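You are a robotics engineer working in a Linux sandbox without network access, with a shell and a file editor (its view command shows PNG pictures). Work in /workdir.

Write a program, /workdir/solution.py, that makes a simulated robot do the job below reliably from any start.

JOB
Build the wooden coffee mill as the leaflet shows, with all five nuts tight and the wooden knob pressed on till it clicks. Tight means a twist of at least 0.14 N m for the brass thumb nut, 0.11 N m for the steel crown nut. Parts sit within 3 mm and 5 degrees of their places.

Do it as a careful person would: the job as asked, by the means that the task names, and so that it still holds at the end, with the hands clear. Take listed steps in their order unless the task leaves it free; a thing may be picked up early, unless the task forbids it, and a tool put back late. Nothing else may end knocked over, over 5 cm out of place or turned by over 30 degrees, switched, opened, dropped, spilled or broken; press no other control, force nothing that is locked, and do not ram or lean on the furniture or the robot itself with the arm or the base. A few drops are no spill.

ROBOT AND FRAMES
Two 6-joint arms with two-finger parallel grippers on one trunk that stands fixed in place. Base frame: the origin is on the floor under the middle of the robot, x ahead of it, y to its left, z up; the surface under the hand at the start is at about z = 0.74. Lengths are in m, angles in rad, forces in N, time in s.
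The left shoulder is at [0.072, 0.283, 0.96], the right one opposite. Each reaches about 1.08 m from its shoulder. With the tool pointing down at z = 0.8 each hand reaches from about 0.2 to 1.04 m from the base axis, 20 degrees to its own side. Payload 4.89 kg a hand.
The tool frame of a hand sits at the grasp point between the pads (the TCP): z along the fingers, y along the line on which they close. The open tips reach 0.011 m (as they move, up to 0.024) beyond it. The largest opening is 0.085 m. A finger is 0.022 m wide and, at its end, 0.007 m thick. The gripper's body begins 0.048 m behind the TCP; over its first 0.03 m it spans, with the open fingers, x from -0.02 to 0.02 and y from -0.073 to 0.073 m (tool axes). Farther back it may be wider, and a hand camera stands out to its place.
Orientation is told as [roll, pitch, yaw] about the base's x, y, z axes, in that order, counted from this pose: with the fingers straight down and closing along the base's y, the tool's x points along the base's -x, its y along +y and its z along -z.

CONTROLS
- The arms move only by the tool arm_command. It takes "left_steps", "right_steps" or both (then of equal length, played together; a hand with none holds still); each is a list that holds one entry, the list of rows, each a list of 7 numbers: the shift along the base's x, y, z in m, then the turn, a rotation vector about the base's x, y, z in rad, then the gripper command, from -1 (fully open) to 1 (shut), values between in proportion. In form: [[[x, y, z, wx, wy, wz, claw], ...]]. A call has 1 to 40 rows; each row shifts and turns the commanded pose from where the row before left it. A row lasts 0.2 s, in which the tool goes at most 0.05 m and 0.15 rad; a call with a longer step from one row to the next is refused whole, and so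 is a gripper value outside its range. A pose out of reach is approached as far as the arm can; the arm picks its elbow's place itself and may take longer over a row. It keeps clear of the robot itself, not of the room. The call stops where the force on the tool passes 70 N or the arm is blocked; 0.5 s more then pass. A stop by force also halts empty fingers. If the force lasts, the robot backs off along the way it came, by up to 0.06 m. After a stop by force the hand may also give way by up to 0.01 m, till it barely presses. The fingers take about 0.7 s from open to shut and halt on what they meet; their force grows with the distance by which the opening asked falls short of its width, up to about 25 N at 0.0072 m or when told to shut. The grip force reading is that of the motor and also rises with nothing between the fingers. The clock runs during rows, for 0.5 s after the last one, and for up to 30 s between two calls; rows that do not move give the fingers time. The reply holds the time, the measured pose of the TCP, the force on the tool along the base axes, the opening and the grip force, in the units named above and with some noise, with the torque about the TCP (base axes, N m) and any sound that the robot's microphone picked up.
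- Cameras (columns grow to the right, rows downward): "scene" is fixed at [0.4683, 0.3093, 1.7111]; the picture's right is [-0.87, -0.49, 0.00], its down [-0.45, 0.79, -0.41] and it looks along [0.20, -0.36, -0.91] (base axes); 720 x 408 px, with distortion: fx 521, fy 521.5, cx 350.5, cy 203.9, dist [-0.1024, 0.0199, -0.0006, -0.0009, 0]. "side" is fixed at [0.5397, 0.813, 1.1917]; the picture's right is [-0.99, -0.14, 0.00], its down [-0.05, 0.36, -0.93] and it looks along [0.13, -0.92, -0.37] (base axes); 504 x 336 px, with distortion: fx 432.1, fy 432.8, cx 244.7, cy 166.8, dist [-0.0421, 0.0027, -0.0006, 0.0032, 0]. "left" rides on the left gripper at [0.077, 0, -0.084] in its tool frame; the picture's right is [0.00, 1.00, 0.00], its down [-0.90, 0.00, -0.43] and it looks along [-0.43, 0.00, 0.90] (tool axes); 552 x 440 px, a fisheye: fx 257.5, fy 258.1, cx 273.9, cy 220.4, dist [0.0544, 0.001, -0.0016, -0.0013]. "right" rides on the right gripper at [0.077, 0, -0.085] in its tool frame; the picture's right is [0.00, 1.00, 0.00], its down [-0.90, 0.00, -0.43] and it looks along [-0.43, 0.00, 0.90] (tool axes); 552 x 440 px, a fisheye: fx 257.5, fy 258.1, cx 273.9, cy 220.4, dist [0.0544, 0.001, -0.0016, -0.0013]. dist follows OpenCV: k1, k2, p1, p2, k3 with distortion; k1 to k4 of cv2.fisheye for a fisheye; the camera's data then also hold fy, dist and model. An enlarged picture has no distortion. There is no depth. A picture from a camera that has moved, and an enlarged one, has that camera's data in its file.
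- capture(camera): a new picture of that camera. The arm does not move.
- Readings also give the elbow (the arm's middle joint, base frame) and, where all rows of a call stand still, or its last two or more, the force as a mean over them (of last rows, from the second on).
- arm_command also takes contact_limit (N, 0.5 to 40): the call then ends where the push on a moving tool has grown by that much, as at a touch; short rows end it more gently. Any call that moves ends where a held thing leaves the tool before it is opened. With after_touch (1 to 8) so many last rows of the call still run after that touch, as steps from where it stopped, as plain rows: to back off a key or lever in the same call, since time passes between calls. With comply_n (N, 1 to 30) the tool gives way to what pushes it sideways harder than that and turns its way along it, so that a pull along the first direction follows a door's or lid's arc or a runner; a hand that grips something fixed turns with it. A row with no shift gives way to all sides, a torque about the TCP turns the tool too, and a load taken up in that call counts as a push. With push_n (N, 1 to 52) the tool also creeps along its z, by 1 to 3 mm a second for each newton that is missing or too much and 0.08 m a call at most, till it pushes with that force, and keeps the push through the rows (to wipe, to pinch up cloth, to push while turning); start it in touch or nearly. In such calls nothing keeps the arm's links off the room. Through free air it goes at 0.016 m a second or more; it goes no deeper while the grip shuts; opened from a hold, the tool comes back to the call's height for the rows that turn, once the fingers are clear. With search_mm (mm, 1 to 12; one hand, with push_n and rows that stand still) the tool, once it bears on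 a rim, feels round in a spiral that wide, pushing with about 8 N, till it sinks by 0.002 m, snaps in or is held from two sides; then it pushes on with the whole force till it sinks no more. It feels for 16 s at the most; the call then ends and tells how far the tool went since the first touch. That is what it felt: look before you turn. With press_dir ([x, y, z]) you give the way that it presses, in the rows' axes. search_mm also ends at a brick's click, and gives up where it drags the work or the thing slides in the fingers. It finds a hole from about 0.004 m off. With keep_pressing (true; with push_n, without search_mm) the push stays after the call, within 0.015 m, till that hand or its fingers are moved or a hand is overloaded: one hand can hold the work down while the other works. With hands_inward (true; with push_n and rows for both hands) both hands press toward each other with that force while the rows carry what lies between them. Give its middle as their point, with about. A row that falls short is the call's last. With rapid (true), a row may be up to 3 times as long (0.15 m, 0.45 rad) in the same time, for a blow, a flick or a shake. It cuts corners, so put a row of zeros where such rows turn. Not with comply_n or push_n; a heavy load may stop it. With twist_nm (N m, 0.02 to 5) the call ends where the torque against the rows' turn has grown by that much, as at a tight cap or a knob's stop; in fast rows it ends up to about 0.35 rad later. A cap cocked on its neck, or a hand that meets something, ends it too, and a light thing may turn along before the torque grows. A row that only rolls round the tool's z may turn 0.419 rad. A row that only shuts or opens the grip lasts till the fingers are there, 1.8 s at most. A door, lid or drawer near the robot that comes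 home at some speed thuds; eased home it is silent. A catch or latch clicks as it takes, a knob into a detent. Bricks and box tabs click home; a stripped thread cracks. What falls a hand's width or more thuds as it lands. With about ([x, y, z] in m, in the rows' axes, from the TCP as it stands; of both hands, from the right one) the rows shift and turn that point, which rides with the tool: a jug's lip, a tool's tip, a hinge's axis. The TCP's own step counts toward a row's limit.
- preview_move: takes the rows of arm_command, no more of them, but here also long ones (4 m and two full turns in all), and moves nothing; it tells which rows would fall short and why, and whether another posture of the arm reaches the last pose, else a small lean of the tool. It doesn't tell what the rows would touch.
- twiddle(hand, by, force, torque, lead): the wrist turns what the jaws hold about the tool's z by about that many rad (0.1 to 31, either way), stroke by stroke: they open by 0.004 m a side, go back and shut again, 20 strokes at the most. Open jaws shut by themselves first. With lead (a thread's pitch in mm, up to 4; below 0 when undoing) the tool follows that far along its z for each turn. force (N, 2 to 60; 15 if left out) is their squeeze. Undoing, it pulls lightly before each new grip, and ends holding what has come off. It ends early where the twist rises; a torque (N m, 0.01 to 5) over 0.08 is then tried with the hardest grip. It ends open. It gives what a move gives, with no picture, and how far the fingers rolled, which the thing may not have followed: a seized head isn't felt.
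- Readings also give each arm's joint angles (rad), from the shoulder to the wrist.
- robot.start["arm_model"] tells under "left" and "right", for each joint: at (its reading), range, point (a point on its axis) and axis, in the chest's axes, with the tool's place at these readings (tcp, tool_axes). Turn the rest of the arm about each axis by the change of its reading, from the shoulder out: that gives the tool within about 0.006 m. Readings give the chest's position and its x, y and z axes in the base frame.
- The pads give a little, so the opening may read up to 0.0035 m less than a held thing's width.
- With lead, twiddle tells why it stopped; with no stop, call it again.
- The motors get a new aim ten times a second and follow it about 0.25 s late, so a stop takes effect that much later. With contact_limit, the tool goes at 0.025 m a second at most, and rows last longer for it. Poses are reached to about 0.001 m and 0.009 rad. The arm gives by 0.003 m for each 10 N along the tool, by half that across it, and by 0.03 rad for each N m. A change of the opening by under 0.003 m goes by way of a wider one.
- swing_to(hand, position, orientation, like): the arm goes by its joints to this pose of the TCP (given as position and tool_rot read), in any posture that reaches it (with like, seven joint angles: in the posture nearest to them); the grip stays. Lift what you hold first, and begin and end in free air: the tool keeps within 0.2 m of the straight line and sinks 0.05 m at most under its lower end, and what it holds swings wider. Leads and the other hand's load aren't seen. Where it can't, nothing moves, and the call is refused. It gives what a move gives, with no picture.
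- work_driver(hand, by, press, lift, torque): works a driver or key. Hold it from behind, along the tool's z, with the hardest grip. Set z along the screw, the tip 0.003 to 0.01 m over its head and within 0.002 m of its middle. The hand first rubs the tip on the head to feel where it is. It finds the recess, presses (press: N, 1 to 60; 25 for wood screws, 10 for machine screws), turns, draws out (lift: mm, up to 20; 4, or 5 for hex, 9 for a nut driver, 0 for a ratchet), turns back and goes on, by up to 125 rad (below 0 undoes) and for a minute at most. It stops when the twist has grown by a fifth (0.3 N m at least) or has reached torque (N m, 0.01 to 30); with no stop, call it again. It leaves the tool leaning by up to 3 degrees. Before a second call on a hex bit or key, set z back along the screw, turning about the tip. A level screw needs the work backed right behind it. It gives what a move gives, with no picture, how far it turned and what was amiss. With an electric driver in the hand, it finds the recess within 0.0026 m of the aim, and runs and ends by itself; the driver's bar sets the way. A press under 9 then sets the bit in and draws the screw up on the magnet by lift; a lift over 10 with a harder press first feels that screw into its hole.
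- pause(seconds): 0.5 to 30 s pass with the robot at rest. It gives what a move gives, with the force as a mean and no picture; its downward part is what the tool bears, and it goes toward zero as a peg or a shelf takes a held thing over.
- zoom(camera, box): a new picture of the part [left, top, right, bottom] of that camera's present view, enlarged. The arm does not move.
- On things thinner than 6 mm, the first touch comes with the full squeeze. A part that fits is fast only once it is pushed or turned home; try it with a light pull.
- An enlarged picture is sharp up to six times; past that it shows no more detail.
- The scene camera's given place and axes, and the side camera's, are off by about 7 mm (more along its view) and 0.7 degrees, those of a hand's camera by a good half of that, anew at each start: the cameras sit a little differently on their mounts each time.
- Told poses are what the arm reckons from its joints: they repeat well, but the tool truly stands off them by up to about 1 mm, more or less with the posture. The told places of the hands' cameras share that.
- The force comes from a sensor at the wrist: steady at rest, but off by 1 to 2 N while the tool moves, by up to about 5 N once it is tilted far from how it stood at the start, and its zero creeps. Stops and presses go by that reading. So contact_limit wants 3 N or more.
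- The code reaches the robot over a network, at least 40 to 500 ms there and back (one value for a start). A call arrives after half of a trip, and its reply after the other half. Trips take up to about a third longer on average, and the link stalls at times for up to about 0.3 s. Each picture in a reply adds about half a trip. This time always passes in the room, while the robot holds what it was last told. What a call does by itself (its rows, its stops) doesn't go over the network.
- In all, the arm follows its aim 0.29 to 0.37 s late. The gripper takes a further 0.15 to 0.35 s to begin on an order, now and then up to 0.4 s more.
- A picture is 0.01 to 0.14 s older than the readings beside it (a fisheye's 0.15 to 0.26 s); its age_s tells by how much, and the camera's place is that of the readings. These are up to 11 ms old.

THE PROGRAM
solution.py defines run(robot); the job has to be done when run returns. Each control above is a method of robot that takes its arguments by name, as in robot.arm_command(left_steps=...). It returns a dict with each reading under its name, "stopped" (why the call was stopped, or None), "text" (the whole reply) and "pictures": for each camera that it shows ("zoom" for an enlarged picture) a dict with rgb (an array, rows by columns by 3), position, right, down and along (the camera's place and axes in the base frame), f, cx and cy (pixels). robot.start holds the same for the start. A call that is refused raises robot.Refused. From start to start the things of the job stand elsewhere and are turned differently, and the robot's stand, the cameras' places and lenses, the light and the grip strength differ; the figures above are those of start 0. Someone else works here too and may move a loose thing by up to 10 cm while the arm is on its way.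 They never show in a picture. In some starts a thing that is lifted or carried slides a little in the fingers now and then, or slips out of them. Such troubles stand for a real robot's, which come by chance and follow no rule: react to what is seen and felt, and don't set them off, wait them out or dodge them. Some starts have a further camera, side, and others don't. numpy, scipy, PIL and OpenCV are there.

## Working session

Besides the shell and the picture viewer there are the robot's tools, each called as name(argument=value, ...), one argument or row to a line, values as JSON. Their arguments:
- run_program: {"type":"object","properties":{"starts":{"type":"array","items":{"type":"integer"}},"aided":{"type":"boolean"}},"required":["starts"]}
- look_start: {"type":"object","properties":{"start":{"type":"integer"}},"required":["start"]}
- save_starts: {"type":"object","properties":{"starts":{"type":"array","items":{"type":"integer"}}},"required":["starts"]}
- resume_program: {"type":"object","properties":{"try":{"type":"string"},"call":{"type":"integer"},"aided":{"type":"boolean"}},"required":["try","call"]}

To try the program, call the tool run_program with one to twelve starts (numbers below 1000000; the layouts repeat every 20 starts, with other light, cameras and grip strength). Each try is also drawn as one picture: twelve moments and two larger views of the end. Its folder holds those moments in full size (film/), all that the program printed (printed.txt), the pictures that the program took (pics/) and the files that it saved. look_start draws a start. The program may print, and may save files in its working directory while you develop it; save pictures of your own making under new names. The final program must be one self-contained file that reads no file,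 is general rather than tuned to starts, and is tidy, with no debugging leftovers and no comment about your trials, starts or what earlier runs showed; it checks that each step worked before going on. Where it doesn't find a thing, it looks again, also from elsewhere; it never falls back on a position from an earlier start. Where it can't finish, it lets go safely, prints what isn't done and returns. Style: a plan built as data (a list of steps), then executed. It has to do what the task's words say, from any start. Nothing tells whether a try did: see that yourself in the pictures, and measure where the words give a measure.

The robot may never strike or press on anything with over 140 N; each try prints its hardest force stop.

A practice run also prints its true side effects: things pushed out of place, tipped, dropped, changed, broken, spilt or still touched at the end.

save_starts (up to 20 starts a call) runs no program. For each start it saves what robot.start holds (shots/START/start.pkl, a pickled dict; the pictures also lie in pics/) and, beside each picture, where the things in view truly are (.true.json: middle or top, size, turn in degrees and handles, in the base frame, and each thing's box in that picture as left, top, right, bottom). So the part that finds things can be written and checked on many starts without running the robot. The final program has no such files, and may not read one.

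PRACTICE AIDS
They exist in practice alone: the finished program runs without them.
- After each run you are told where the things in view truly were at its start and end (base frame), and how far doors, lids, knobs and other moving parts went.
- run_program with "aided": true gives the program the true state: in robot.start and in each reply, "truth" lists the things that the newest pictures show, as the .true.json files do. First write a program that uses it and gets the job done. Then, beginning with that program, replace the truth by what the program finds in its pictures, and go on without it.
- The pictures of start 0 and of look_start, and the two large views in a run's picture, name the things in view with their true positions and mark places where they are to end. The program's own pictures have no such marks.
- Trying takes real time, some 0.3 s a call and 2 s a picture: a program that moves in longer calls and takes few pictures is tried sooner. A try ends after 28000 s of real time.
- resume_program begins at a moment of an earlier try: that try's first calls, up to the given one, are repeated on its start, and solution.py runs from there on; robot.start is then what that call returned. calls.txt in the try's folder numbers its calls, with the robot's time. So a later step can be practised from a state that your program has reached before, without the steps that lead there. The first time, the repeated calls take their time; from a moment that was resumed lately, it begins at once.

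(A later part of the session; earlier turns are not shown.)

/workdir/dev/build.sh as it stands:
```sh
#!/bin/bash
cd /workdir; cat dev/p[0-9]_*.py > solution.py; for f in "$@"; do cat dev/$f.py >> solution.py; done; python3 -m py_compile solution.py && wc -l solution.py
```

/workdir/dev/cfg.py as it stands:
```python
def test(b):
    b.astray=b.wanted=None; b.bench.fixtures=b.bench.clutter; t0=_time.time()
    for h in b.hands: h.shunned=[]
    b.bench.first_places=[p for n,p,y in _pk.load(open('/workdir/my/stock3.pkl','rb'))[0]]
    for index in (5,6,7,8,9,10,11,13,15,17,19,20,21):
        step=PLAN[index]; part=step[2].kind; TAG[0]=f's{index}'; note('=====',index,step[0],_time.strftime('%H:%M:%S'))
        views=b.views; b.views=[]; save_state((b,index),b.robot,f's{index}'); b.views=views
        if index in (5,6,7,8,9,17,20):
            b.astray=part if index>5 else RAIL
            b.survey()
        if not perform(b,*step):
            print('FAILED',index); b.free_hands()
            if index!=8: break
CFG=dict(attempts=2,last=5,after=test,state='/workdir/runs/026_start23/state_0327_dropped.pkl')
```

```bash
cd /workdir; sed -n 1,330p dev/p6_steps.py
```

```text
# ---------------------------------------------------------------- how parts are handled

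ANY_TURN = np.arange(-5, 7) * FULL / 12
LOOKING_HEIGHT = 0.13
OVERTRAVEL = 0.005
STROKE = 5.8
CRANK_PLAY = 0.065


@dataclass(frozen=True)
class Grip:
    """A part's width, the height of the fingertips over its underside, and the openings for taking and leaving it.

    holds lists the places (x, y, yaw) of the hand on the part, and leans how far it may lean back there.
    """
    width: float
    tips: float
    opening: float
    release: float
    holds: tuple = ((0.0, 0.0, 0.0),)
    leans: tuple = (0.0, 0.12, 0.2, 0.3, 0.4)

    def hand_poses(self, lean):
        along = Pose((0.0, 0.0, finger_length(self.width)))
        return [Pose.leaning((x, y, self.tips + 0.011 * math.sin(lean)), yaw, lean) * along for x, y, yaw in self.holds]


def rescue_grip(width, tips, x):
    opening = min(width + 0.014, WIDEST)
    return Grip(width, tips, opening, opening, ((x, 0.0, 0.0), (x, 0.0, HALF)), (0.0, 0.5))


RESCUES = {FLAT_PANEL: rescue_grip(0.0764, 0.001, -0.02), FLAT_RAIL: rescue_grip(0.0764, 0.001, -0.002),
           LYING_NUT: rescue_grip(0.022, 0.002, -0.002), LYING_SPINDLE: rescue_grip(0.01, 0.001, -0.009),
           LYING_SPACER: rescue_grip(0.018, 0.0015, 0.0), LYING_KNOB: rescue_grip(0.0255, 0.003, -0.006)}


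@dataclass(frozen=True)
class Fitting:
    """A part, its seat on the frame or on another part, and how far over the seat it first meets the mill.

    mark is what the part is aimed at; without one it is aimed by the posts. A part that is centred ends on the mill's axis,
    wherever its mark leans. One that is sideways points at the hand that is going to steady the crank.
    """
    kind: Kind
    grip: Grip
    seat: Pose
    entry: float
    mark: Kind = None
    on: Kind = FRAME
    centred: bool = False
    sideways: bool = False
    clicks: bool = False


@dataclass(frozen=True)
class Screwing:
    """How the nut that was put on last is tightened: its grip, the height at which it ends, and the torque."""
    grip: Grip
    mark: Kind
    height: float
    torque: float
    steadied: bool = False


@dataclass
class Load:
    """A thing in a hand, its pose in the hand's axes, and the shift that a picture shows when it has not slid."""
    thing: Thing
    grip: Grip
    held: Pose
    bias: Pose

    @property
    def upright(self):
        return self.held * self.thing.kind.upright


def effort(hand, pose, rise):
    """How ill a pose, and the way up from it, suits an arm."""
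    stretch, roll = max(hand.stretch(pose), hand.stretch(pose.shifted(z=rise))), abs(hand.roll(pose)) + 0.6 * (1 - pose.R[2, 2])
    joints, askew = hand.joints(pose), abs(rot_z(hand.heading(pose))[:, 1] @ pose.R[:, 2])
    if stretch > LONGEST_STRETCH or roll > WIDEST_ROLL or joints[:, 2].min() < TABLE + 0.11 or pose.R[2, 0] > 0.5:
        return math.inf
    failures = sum(flat(pose.p - other.p) < 0.04 and np.trace(pose.R.T @ other.R) > 2.85 for other in hand.shunned)
    return (6 * failures + 0.15 * roll + 8 * max(0.0, roll - 2.6) + 25 * max(0.0, stretch - 0.78)
            + 8 * max(0.0, -hand.sign * joints[0, 1] - 0.03) + 10 * max(0.0, askew - 0.7)
            + 40 * max(0.0, 0.3 - joints[:, 0].min()) + 30 * max(0.0, 0.35 - pose.R[2, 2]))


def crowding(reliefs, points):
    """How near points come to known things and, counting less, to clutter."""
    return sum(trust * weight * math.tanh(max(0.0, overlap(relief, points) + margin) / 0.01)
               for trust, widened in zip((1.0, 0.5), reliefs) for relief, margin, weight in zip(widened, MARGINS, (12, 4, 1)))


def overhang(kind, held):
    """How far a camera has to go beyond a mark to see it past the part in its hand."""
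    return max(0.0, -0.057 - held(kind.foot)[:, 0].min())


class Builder:
    """Both hands at the bench. Its steps raise a Mishap where their check fails."""

    def __init__(self, robot):
        self.robot, self.bench = robot, Bench()
        self.hands = [Hand(robot, "left"), Hand(robot, "right")]
        self.worker = self.wanted = self.astray = None
        self.surveys, self.views = 0, []

    # ---- getting about

    def clear_height(self, hand, poses):
        """The lowest height at which a hand and its load pass over everything in all of these poses."""
        known, clutter = self.bench.reliefs()
        relief = np.maximum(np.maximum(known[-1], clutter[-1]), TABLE + 0.012)
        load = hand.load.held(hand.load.thing.kind.foot) if hand.load else np.zeros((1, 3))
        return [pose.p[2] + overlap(relief, np.vstack([hand.body(pose, hand.opening), pose(load)])) + 0.018 for pose in poses]

    def travel(self, hand, goal):
        """Up, across at a clear height, and down."""
        start = hand.aim
        z = max(start.p[2], goal.p[2])
        z = max(z, *self.clear_height(hand, hand.between(start.at_height(z), goal.at_height(z), np.linspace(0, 1, 40))))
        hand.move(start.at_height(z), goal.at_height(z), goal)

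    def park(self, hand):
        if flat(hand.pose.p - hand.home.p) > 0.01 or abs(hand.pose.p[2] - hand.home.p[2]) > 0.01:
            self.travel(hand, hand.home)

    def other(self, hand):
        return self.hands[hand is self.hands[0]]

    def engage(self, hand):
        """Makes room for a hand to work."""
        self.park(self.other(hand))
        self.worker = hand

    def nearest_hand(self, point):
        return min(self.hands, key=lambda hand: flat(point - hand.base))

    def hover(self, hand, point, height, yaw, turns=(0.0,)):
        """Brings a camera over a point, as straight over it and as low as the reach and the things around allow."""
        wanted = [hand.camera_at(point + UP * height, yaw + turn) for turn in turns]
        heights = self.clear_height(hand, [hand.within_reach(pose) for pose in wanted])
        poses = [hand.within_reach(pose.at_height(max(pose.p[2], z))) for pose, z in zip(wanted, heights)]
        costs = [30 * flat(pose.p - ideal.p) + 8 * (pose.p[2] - ideal.p[2]) + 0.15 * abs(turn) + 50 * (abs(hand.roll(pose)) > WIDEST_ROLL)
                 for pose, ideal, turn in zip(poses, wanted, turns)]
        self.travel(hand, poses[int(np.argmin(costs))])

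    # ---- looking

    def survey(self):
        """Pictures the table tile by tile, each time from other places, and takes stock of it."""
        left, right = self.hands
        offset = np.array([-0.04, 0.08 * (-1) ** self.surveys, 0.0]) * (self.surveys > 0)
        self.surveys, self.views = self.surveys + 1, []
        rows = [(0.37, 0.39, 0.0), (0.63, 0.62, 0.0), (0.89, 0.72, 0.25)]
        for hand, y, tiles in ((left, 0.27, rows), (right, -0.03, rows), (right, -0.33, rows[::-1])):
            self.engage(hand)
            for x, camera_x, lean in tiles:
                self.travel(hand, hand.within_reach(hand.camera_at(offset + (camera_x, y, TABLE + 0.43), 0.0, lean)))
                self.views.append((hand, hand.look(padded((x, y, TABLE), 0.165))))
        self.take_stock()

    def take_stock(self):
        for hand, view in self.views:
            view.camera = view.hand_pose * hand.mount
            usual = np.median([other.table_warmth for owner, other in self.views if owner is hand])
            view.table_warmth = min(view.table_warmth, usual + 0.02)
        self.bench.identify([view for _, view in self.views], self.astray)

    def calibrate(self, side):
        """Finds how a camera really sits on its hand, from pictures of one nut with the hand in many poses."""
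        hand = next(hand for hand in self.hands if hand.side == side)
        nut = min(self.bench.all_loose(NUT),
                  key=lambda nut: flat(nut.pose.p - hand.base) + 3 * max(0.0, 0.15 - flat(nut.pose.p - self.bench.mill.pose.p)))
        self.engage(hand)
        heading, top, seen = hand.heading(Pose(nut.top)), nut.top, []
        for roll, x, y, z in ((2.5, 0, 0, 0), (1.3, 0, 0, 0.1), (1.3, 0, 0, 0), (0, 0, 0.06, 0), (0, -0.06, 0, 0), (0, 0, -0.06, 0),
                              (-1.3, 0, 0, 0), (-1.3, 0, 0, 0.1), (-2.5, 0, 0, 0)):
            self.hover(hand, top + rot_z(heading) @ (x, y, 0.0), 0.17 + z, heading + roll)
            view = hand.look(padded(top, 0.032))
            score, pose = locate(view, NUT, nut.pose, 0.016)
            if score < 0.5:
                self.bench.doubts.append((NUT, nut.pose.p))
                raise Mishap("the nut is not where it was seen")
            seen.append((view, view.project(pose.p + UP * NUT.height)))

        def misses(change):
            point = top + (change[6], change[7], 0.0)
            for view, _ in seen:
                view.camera = view.hand_pose * hand.told_mount.nudged(change[:6])
            return np.concatenate([(view.project(point) - uv) / view.scale(point) / 0.0002 for view, uv in seen]
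                                  + [change[:3] / 0.005, change[3:6] / 0.01])

        fit = least_squares(misses, np.zeros(8), x_scale=1e-3)
        if np.abs(fit.fun[:-6]).max() > 5:
            raise Mishap("the pictures of the nut do not agree")
        hand.mount = hand.told_mount.nudged(fit.x[:6])

    def measure(self, hand, thing, yaw):
        """Measures a loose thing from close above. Gives how like its kind it looks: 1 is just enough."""
        kind, guess = thing.kind, thing.pose
        reach, turn = (0.003, 0.0) if thing.base else (0.012 + 0.2 * kind.radius, kind.period / 2)
        along_slot = np.linspace(-0.2, 0.2, 5) * kind.radius if thing.base else [0.0]
        for _ in range(2):
            before = thing.pose
            self.hover(hand, thing.top, kind.distance, yaw, ANY_TURN)
            view = hand.look(padded(before(kind.outline.points), reach + along_slot[-1] + 0.006))
            score, pose = max((locate(view, kind, before * Pose((x, 0.0, 0.0)), reach, turn) for x in along_slot), key=FIRST)
            likeness = score / (kind.least_score * 0.8 ** self.bench.doubted(kind, guess))
            if likeness < 1:
                self.bench.doubts.append((kind, guess.p))
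                break
            thing.put(kind.right_way_round(view, pose))
            if flat(pose.p - before.p) < 0.005:
                break
        return likeness

    def examine(self, hand, thing, yaw):
        """Measures a loose thing, and makes sure that it is what the survey took it for."""
        if self.measure(hand, thing, yaw) < 1:
            raise Mishap(f"the {thing.kind.name} is not where it was seen")

    def seek(self, part):
        """Looks closely at the places where a part that is astray may lie, and settles on the one that is most like it."""
        views, seen = [view for _, view in self.views], []
        for thing in self.bench.suspects(views, part, [part] + [look for look in RESCUES if look.part is part]):
            hand = self.nearest_hand(thing.pose.p)
            self.engage(hand)
            trust = 0.7 ** self.bench.doubted(thing.kind, thing.pose) * (0.8 if thing.base else 1.0)
            seen.append((trust * self.measure(hand, thing, hand.pose.yaw), thing))
            if seen[-1][0] > 1.45:
                break
        likeness, thing = max(seen, key=FIRST, default=(0.0, None))
        if likeness < 0.8:
            raise Mishap(f"the {part.name} is not to be found")
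        self.bench.loose.insert(0, thing)
        self.bench.map_clutter(views)

    def find_front(self):
        """Turns the frame's axes so that its white label is at the front."""
        mill = self.bench.mill
        hand = self.nearest_hand(mill.pose.p)
        self.engage(hand)
        self.examine(hand, mill, hand.heading(mill.pose))
        contrasts = []
        for side in (mill.pose, mill.pose.turned(HALF)):
            self.hover(hand, side((0.0, -0.11, 0.0)), 0.2, hand.pose.yaw, ANY_TURN)
            strip = side(LABEL_STRIP)
            contrasts.append(label_contrast(hand.look(padded(strip[::25, ::140], 0.01)), strip))
        if max(contrasts) < 0.08 + 2 * max(0.0, min(contrasts)):
            raise Mishap("the frame's label is not to be made out")
        mill.put(mill.pose.turned(HALF * int(np.argmax(contrasts))))

    def sight(self, hand, thing, mark, yaw):
        """Measures the mill, and then the mark under a thing's place, from straight above. Gives the pose that the mark asks for."""
        mill = self.bench.mill
        if mark:
            focus = thing.pose.at_height(TABLE + mark.height).p
            near = np.abs(mill.pose(COVERED_MILL.outline.points) - focus)[:, :2].max(1) < 0.085
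            landmark, turn = Kind("mill", COVERED_MILL.outline.only(near), FULL), 0.0
        else:
            landmark, turn = POSTS, round(wrap(yaw - mill.pose.yaw) / QUARTER) * QUARTER
            focus = mill.pose.turned(turn)((-STUD_SPAN, 0.0, POSTS.height))
        ahead = overhang(hand.load.thing.kind, hand.load.held) if hand.load else 0.0
        self.hover(hand, focus + rot_z(yaw) @ (ahead, 0.0, 0.0), LOOKING_HEIGHT, yaw)
        view = hand.look(padded(mill.pose.turned(turn)(landmark.outline.points), 0.014))
        score, pose = locate(view, landmark, mill.pose.turned(turn), 0.012, 0.15)
        if score < 0.25:
            raise Mishap("the mill is not where it was seen")
        mill.put(pose.turned(-turn))
        if not mark:
            return thing.pose
        guess, reach = thing.pose.at_height(TABLE), 0.005 if thing.base is mill else 0.014
        view = hand.look(padded(guess(mark.outline.points), reach + 0.006))
        return locate(view, mark, guess, reach, mark.period / 2)[1].at_height(thing.pose.p[2])

    # ---- taking and mounting

    def seat_of(self, fitting):
        seat = self.bench.first(fitting.on).pose * fitting.seat
        return Pose.level(seat.p, self.other(self.nearest_hand(seat.p)).sign * QUARTER) if fitting.sideways else seat

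    def choose(self, thing, grip, seats, rise):
        """The hand, its pose on a thing, the thing's axes and the seat that need least effort and leave most room."""
        kind, reliefs = thing.kind, self.bench.reliefs((thing, thing.base))

        def taking(hand, hold, pose):
            return effort(hand, pose * hold, 0.05) + crowding(reliefs, hand.body(pose * hold, grip.opening))

        def leaving(hand, hold, seat):
            cost = effort(hand, seat * hold, rise)
            if kind.part is not kind and cost < math.inf:
                cost += crowding(reliefs, hand.body(seat * hold, grip.opening)) + 2 * flat(seat.p - thing.pose.p)
                if seat.R[2, 2] > 0.99:
                    cost += 14 + taking(hand, grip.hand_poses(grip.leans[-1])[0], seat)
            return cost

        options = []
        for hand, lean in itertools.product(self.hands, grip.leans):
            for hold in grip.hand_poses(lean):
                take, pose = min(((taking(hand, hold, pose), pose) for pose in kind.alike(thing.pose)), key=FIRST)
                cost = take + 2 * (lean > 0) + 8 * lean + 40 * overhang(kind, hold.inverse()) + 0.4 * (hand is not self.worker)
                options += [(cost + leaving(hand, hold, seat), hand, hold, pose, seat) for seat in seats]
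        cost, *choice = min(options, key=FIRST)
        if cost == math.inf:
            raise Mishap(f"the {kind.name} is out of reach")
        return choice

    def take(self, thing, grip, seats, rise):
        """Takes a thing up for one of the seats. Gives the hand that holds it, and that seat."""
        measured_by, fallen = [], thing.kind.part is not thing.kind
        for _ in range(12):
            hand, hold, pose, seat = self.choose(thing, grip, seats, rise)
            self.engage(hand)
            if hand not in measured_by:
                for each in filter(None, (thing.base, thing)):
                    self.examine(hand, each, (pose * hold).yaw)
                measured_by.append(hand)
            elif not fallen or (hand.reaches(pose * hold) and hand.reaches(seat * hold)):
                break
        else:
            raise Mishap(f"the {thing.kind.name} is out of reach")
        thing.put(pose)
        hand.set_opening(grip.opening)
        self.reach_down(hand, pose * hold, max(thing.top[2] + 0.003, TABLE + 0.04), 0.025 if fallen else 0.002)
```

```bash
cd /workdir; sed -n 331,600p dev/p6_steps.py
```

```text
        hand.set_opening(0.0)
        if not hand.holds(grip.width):
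            hand.set_opening(grip.opening)
            self.bench.doubts.append((thing.kind, thing.pose.p))
            raise Mishap(f"the fingers did not close on the {thing.kind.name}")
        seen, due = hand.pose.inverse() * pose, hold.inverse()
        pitch = math.atan2(seen.R[0, 2], seen.R[2, 2]) - math.atan2(due.R[0, 2], due.R[2, 2])
        held = Pose((seen.p[0], due.p[1], seen.p[2]), rot_vec([0.0, pitch, 0.0]) @ due.R)
        bias, support = self.glance(hand, thing.kind, held)
        if support > 0.65 and abs(bias.p[2]) > 0.0035 and not fallen:
            hand.set_opening(grip.opening)
            raise Mishap(f"the {thing.kind.name} was gripped off its middle")
        hand.load = Load(thing, grip, held, bias if support > 0.5 and abs(bias.p[2]) < 0.0022 else Pose())
        self.bench.loose.remove(thing)
        hand.move(hand.aim.shifted(z=0.025), step=0.01)
        self.check_load(hand)
        return hand, seat

    def set_down(self, hand, pose):
        """Lowers the thing in a hand by feel until it rests, near a pose, and leaves it."""
        goal = pose * hand.load.held.inverse()
        self.travel(hand, goal.shifted(z=0.045))
        hand.settle(goal.shifted(z=0.03), hand.load.held.p[None], 0.0005)
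        hand.feel((0.0, 0.0, -0.03 - OVERTRAVEL), 4, 0.002)
        self.let_go(hand)

    def stand_up(self, thing):
        """Sets a fallen part on its foot in a clear place; or moves it there as it lies, if the hand has no room to lean."""
        kind, places = thing.kind, [Pose.level(point, yaw) for point in self.bench.clearings(thing) for yaw in ANY_TURN]
        if not places:
            raise Mishap(f"there is no room to stand the {kind.name} up")
        seats = [place * kind.raised for place in places] + [place for place in places if abs(place.yaw) < 1.1]
        hand, seat = self.take(thing, RESCUES[kind], seats, 0.05)
        self.set_down(hand, seat)
        standing = seat * kind.upright
        self.bench.loose.insert(0, Thing(kind, seat) if seat.R[2, 2] > 0.99 else Thing(kind.part, Pose.level(standing.p, standing.yaw)))

    def fetch(self, fitting):
        """Takes a part up, after seeking and righting it if need be. Gives the hand that holds it and the part as it is to sit."""
        part, base = fitting.kind, self.bench.first(fitting.on)
        if self.astray is part:
            self.seek(part)
        elif self.wanted is fitting:
            self.astray = part
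        self.wanted = fitting
        for _ in range(3):
            thing = self.bench.all_loose(part)[0]
            if not thing.kind.raised:
                seats = [seat * thing.kind.upright.inverse() for seat in part.alike(self.seat_of(fitting))]
                hand, seat = self.take(thing, RESCUES.get(thing.kind, fitting.grip), seats, fitting.entry + 0.015)
                return hand, Thing(part, base.pose.inverse() * seat * thing.kind.upright, base)
            self.stand_up(thing)
        raise Mishap(f"the {part.name} cannot be stood up")

    def reach_down(self, hand, goal, top, leeway=0.002):
        """Brings open fingers down to a pose, by feel from where anything is near. They may stop short by the leeway."""
        over = goal.at_height(min(top + finger_length(hand.opening) + 0.005, goal.p[2] + 0.045))
        self.travel(hand, over.at_height(max(over.p[2], self.clear_height(hand, [goal])[0] - 0.01)))
        if hand.aim.p[2] < over.p[2] + 0.006 or not hand.feel(UP * (over.p[2] - hand.aim.p[2]), 4, 0.005):
            hand.settle(over, np.zeros((1, 3)), 0.0006)
            if not hand.feel(UP * (goal.p[2] - hand.aim.p[2]), 4, 0.005):
                return
        if hand.pose.p[2] > goal.p[2] + leeway:
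            hand.shunned.append(goal)
            raise Mishap("the fingers came down on something")
        hand.move(hand.aim.shifted(z=0.001))

    def glance(self, hand, kind, held):
        """How a picture shows a part shifted from its pose in the hand, and the share of its edges that bear this out."""
        outline = kind.fine.placed(held)
        view = hand.look(padded(hand.pose(np.vstack([outline.points, outline.points - UP * 0.008])), 0.008))
        view.camera = hand.mount
        return track(view, outline)

    def follow_load(self, hand):
        """Makes up for a part that has slid or tipped in the fingers."""
        self.check_load(hand)
        load = hand.load
        shift, support = self.glance(hand, load.thing.kind, load.held)
        slide = shift * load.bias.inverse()
        if support > 0.5 and (abs(slide.p[2]) > 0.0013 or abs(slide.R[0, 2]) > 0.04):
            load.held = slide * load.held

    def check_load(self, hand):
        if not hand.holds(hand.load.grip.width):
            raise Mishap(f"the {hand.load.thing.kind.name} has slipped from the fingers")

    def mount(self, fitting):
        hand, thing = self.fetch(fitting)
        for attempt in range(3):
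            try:
                mouth = self.sight(hand, thing, fitting.mark, (thing.pose * hand.load.upright.inverse()).yaw)
                if not fitting.centred:
                    thing.put(mouth)
                self.follow_load(hand)
                if self.lower(hand, fitting, mouth, thing.pose, groping=attempt > 0):
                    break
            except Mishap:
                if not self.regain(hand, thing):
                    raise
            hand.move(hand.aim.at_height((thing.pose * hand.load.upright.inverse()).p[2] + fitting.entry + 0.01), step=0.01)
        else:
            raise Mishap(f"the {fitting.kind.name} does not go into its seat")
        self.bench.mounted.append(thing)
        self.astray = None
        self.let_go(hand)

    def lower(self, hand, fitting, mouth, seat, groping):
        """Lowers the part in a hand through the mouth into its seat. Tells whether it got there."""
        held = hand.load.upright
        above, goal = mouth.shifted(z=fitting.entry + 0.003) * held.inverse(), seat * held.inverse()
        self.travel(hand, above.shifted(z=0.01))
        hand.settle(above, held(ring(0.0 if fitting.mark else STUD_SPAN, 0.0, 4)), 0.00035)
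        self.check_load(hand)
        way, heard = goal.p - above.p - UP * OVERTRAVEL, ""

        def seated():
            return "snap" in heard if fitting.clicks else hand.pose.p[2] - goal.p[2] < min(0.003, 0.55 * fitting.entry)

        for limit in (4, 6):
            touched = hand.feel(way * (goal.p[2] - OVERTRAVEL - hand.aim.p[2]) / way[2], limit, 0.002)
            heard += hand.reply["text"]
            self.check_load(hand)
            if not touched and not fitting.clicks:
                raise Mishap(f"the {fitting.kind.name} meets no seat")
            if seated():
                break
        if groping and not seated():
            hand.send([STILL] * 2, push_n=6, search_mm=3, press_dir=[0.0, 0.0, -1.0])
            heard += hand.reply["text"]
            self.check_load(hand)
        return seated()

    def regain(self, hand, thing):
        """Feels in the seat for a part that has left the fingers right over it. Tells whether it is held again."""
        goal, grip = thing.pose * hand.load.upright.inverse(), hand.load.grip
        hand.send([STILL] * 3)
        if hand.holds(grip.width) or flat(hand.pose.p - goal.p) > 0.008:
            return False
        hand.move(hand.aim.at_height(max(hand.aim.p[2], goal.p[2] + 0.02)), step=0.01)
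        hand.set_opening(grip.opening)
        hand.move(goal.at_height(hand.aim.p[2]))
        hand.feel((0.0, 0.0, goal.p[2] - hand.aim.p[2]), 4, 0.005)
        hand.set_opening(0.0)
        if not hand.holds(grip.width):
            hand.set_opening(grip.opening)
        return hand.holds(grip.width)

    def let_go(self, hand):
        hand.set_opening(hand.load.grip.release)
        hand.load = None
        hand.move(hand.aim.shifted(z=0.03), step=0.012)

    # ---- tightening

    def tighten(self, screwing):
        """Spins the last nut down with a light grip until it seats, and then draws it to its torque."""
        nut, grip = self.bench.mounted[-1], screwing.grip
        if screwing.steadied:
            hand = self.hands[int(self.bench.first(CRANK).pose.R[1, 0] > 0)]
        else:
            hand = min(self.hands, key=lambda hand: flat(nut.pose.p - hand.base) + 0.1 * (hand is not self.worker))
        self.reach_round(hand, nut, screwing)
        if screwing.steadied:
            self.steady_crank(self.other(hand))
        self.spin_down(hand, nut, grip)
        for _ in range(2):
            hand.read(self.robot.twiddle(hand=hand.side, by=2, force=15, torque=screwing.torque, lead=1.0))
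            hand.aim, hand.claw = hand.pose, 1 - 2 * hand.opening / WIDEST
            if "rose to the torque" in (hand.reply["stopped"] or ""):
                break
        else:
            raise Mishap(f"the {nut.kind.name} does not come tight")
        if screwing.steadied:
            hand.set_opening(grip.width - 0.004)
            hand.spin(0.23, twist_nm=0.05)
            hand.set_opening(grip.opening)
            self.withdraw(self.other(hand))
        hand.move(hand.aim.shifted(z=0.03), step=0.015)

    def reach_round(self, hand, nut, screwing):
        """Brings open fingers down round a nut that sits on its thread. Gives the place of its axis."""
        self.engage(hand)
        hand.set_opening(screwing.grip.opening)
        heading = hand.heading(nut.pose)
        axis = Pose.level(self.sight(hand, nut, screwing.mark, heading).p, heading).at_height(TABLE + screwing.height)
        self.reach_down(hand, axis * screwing.grip.hand_poses(0.0)[0], nut.top[2])
        return axis.p

    def spin_down(self, hand, nut, grip):
        """Strokes of nearly a whole turn. A nut that sticks before its thread is used up is eased back first."""
        axis = hand.aim
        for _ in range(13):
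            hand.spin(STROKE / 2 - hand.roll(hand.pose))
            hand.set_opening(grip.width - 0.0045)
            angle, stuck = hand.spin(-STROKE, twist_nm=0.06)
            nut.screwed -= angle
            if stuck and nut.screwed < 28:
                nut.screwed -= hand.spin(min(1.5, -angle))[0]
                stuck = False
            hand.set_opening(grip.release)
            hand.move(axis.turned(hand.aim.yaw - axis.yaw))
            if stuck:
                return
        raise Mishap(f"the {nut.kind.name} does not run down its thread")

    def steady_crank(self, hand):
        """Puts two fingers loosely astride the crank's arm, from beyond its end, so that the spindle cannot spin."""
        crank = self.bench.first(CRANK).pose
        goal = Pose.leaning(crank((0.055, 0.0, 0.0)), crank.yaw + HALF, 0.96) * Pose((0.0, 0.0, finger_length(0.02)))
        hand.set_opening(0.024)
        self.travel(hand, goal * Pose((0.0, 0.0, 0.14)))
        hand.move(goal * Pose((0.0, 0.0, 0.05)), step=0.03)
        if hand.feel(goal.p - hand.aim.p, 4, 0.005) and np.linalg.norm(goal.p - hand.pose.p) > 0.004:
            raise Mishap("the fingers did not get round the crank")
        hand.set_opening(0.016)

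    def withdraw(self, hand):
        """Eases a hand open, draws it out along its fingers and parks it."""
        hand.set_opening(hand.opening + 0.008)
        hand.move(hand.aim * Pose((0.0, 0.0, 0.03)), step=0.015)
        hand.move(hand.aim * Pose((0.0, 0.0, 0.11 * (hand.pose.R[2, 2] < 0.8))))
        self.park(hand)

    # ---- finishing

    def turn_crank(self, screwing):
        """Turns the spindle by its crown nut till the crank points as in the leaflet, and back to the middle of their play."""
        mill, crank, crown, knob = (self.bench.first(kind) for kind in (FRAME, CRANK, CROWN, KNOB))
        hand = min(self.hands, key=lambda hand: flat(mill.pose.p - hand.base) + 0.1 * (hand is not self.worker))
        self.engage(hand)
        for attempt in range(4):
            arm = self.sight(hand, knob, KNOB_ON_CRANK, hand.heading(knob.pose)).p - mill.pose.p
            crank.put(Pose.level(crank.pose.p, math.atan2(arm[1], arm[0])))
            angle = wrap(mill.pose.yaw - crank.pose.yaw)
            if attempt and abs(angle) < 0.05:
                return
            play = math.copysign(CRANK_PLAY, angle)
            axis = self.reach_round(hand, crown, screwing)
            hand.spin(-angle / 2 - hand.roll(hand.pose))
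            hand.set_opening(screwing.grip.width - 0.0045)
            hand.move(hand.aim.shifted(*(mill.pose((-0.0004, 0.0, 0.0)) - axis)[:2]))
            blocked = any(hand.spin(turn, twist_nm=0.07)[1] for turn in (-2 * play, angle + 3 * play, -play))
            hand.set_opening(screwing.grip.release)
            hand.move(hand.aim.shifted(z=0.03), step=0.015)
            if blocked:
                raise Mishap("the crank does not turn freely")
            crank.put(crank.pose.turned(angle))
        raise Mishap("the crank does not stay where it is turned")

    def stand_clear(self):
        for hand in self.hands:
            self.park(hand)

    def free_hands(self):
        """Leaves both hands empty and parked, whatever they were doing. A part that is still held goes back where it was."""
        for hand in sorted(self.hands, key=lambda hand: hand.pose.R[2, 2]):
            if hand.load and hand.holds(hand.load.grip.width):
                self.set_down(hand, hand.load.thing.pose)
            if hand.load:
                self.astray, hand.load = hand.load.thing.kind.part, None
            if hand.pose.p[2] < hand.home.p[2] - 0.05:
                self.withdraw(hand)
        self.stand_clear()
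```

```bash
cd /workdir; cp dev/cfg.py dev/cfg_drops2.py; echo "CFG=dict(attempts=4)" > dev/cfg.py; dev/build.sh dbg cfg; cat dev/notes.sh
```

```text
1718 solution.py
#!/bin/bash
grep -v '^#\|  err' /workdir/runs/$1*/log.txt | grep -v 'cand \(rack\|top\|drawer\|hopper\|ring\|crank\|grind\|thumb nut \|spacer \|lock\|crown\|knob \)' | cut -c1-${2:-180}
```

run_program(
  starts=[20],
)

```text
start 20: the program ran to its end; ended at 1823 s after 738 calls; force stops 0; side effects: bm crown is still touched; picture: runs/032_start20/film.png
truly, at the start (base frame, m): mill frame middle [0.719, 0.01, 0.794], turned 91.0 degrees; grounds drawer middle [0.573, 0.11, 0.761], turned -150.0 degrees; mill wall panel middle [0.833, 0.175, 0.781], turned -91.0 degrees; mill wall panel middle [0.869, 0.174, 0.781], turned -91.0 degrees; mill wall panel middle [0.905, 0.173, 0.781], turned -91.0 degrees; mill front rail middle [0.797, 0.175, 0.759], turned -91.0 degrees; mill top plate middle [0.858, 0.005, 0.745], turned -90.0 degrees; steel ring burr middle [0.737, -0.299, 0.752], turned 25.0 degrees; burr spindle middle [0.9, 0.105, 0.806], turned -91.0 degrees; copper bean hopper middle [0.859, -0.211, 0.76], turned 66.0 degrees; steel spacer middle [0.592, -0.219, 0.746], turned 93.0 degrees; notched grind wheel middle [0.767, -0.105, 0.744], turned -13.0 degrees; black lock ring middle [0.565, -0.088, 0.744], turned -153.0 degrees; mill crank arm middle [0.496, -0.172, 0.753], turned 32.0 degrees; brass thumb nut middle [0.647, -0.241, 0.746], turned 93.0 degrees; brass thumb nut middle [0.85, -0.101, 0.746], turned 143.0 degrees
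truly, at the end (base frame, m): mill frame middle [0.72, 0.011, 0.794], turned 91.0 degrees; grounds drawer middle [0.733, 0.012, 0.775], turned 91.0 degrees; mill wall panel middle [0.719, 0.056, 0.789], turned 1.0 degrees; mill wall panel middle [0.675, 0.011, 0.789], turned -89.0 degrees; mill wall panel middle [0.72, -0.034, 0.789], turned 1.0 degrees; mill front rail middle [0.765, 0.012, 0.811], turned -89.0 degrees; mill top plate middle [0.72, 0.012, 0.829], turned -179.0 degrees; steel ring burr middle [0.72, 0.013, 0.83], turned 43.0 degrees; burr spindle middle [0.719, 0.013, 0.871], turned -74.0 degrees; copper bean hopper middle [0.719, 0.013, 0.854], turned 93.0 degrees; steel spacer middle [0.719, 0.014, 0.88], turned 124.0 degrees; notched grind wheel middle [0.719, 0.014, 0.89], turned -57.0 degrees; black lock ring middle [0.719, 0.014, 0.898], turned -135.0 degrees; mill crank arm middle [0.728, -0.017, 0.912], turned -74.0 degrees; brass thumb nut middle [0.765, 0.058, 0.84], turned 103.0 degrees; brass thumb nut middle [0.673, 0.056, 0.84], turned 139.0 degrees
SLIDE front rail 166 [ 0.9  0.1 -1.3  0.  -1.3  0. ]
SLIDE crown nut 578 [ 0.2 -0.   2.6  0.  -0.4  0. ]
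tighten the crown nut: the fingers did not get round the crank
tighten the crown nut: the fingers came down on something
tighten the crown nut: the fingers did not get round the crank
tighten the crown nut: the fingers came down on something
FAILED 27 tighten the crown nut
drawer:l0.2 panel:l0.0 panel:l-0.0 panel:l0.1 rail:l-0.8 plate:r-0.1 nut:r0.1 (38.2) nut:r-0.0 (37.9) nut:r-0.1 (38.9) nut:r0.0 (38.1) burr:r0.2 spindle:l-0.2 hopper:r0.2 spacer:r0.1 wheel:r0.1 ring:r0.1 crank:l-0.4 nut:r2.5! nut:r2.6! nut:r2.1
real 2283 s, calls 738, sim 1821.8 03:29:43
```

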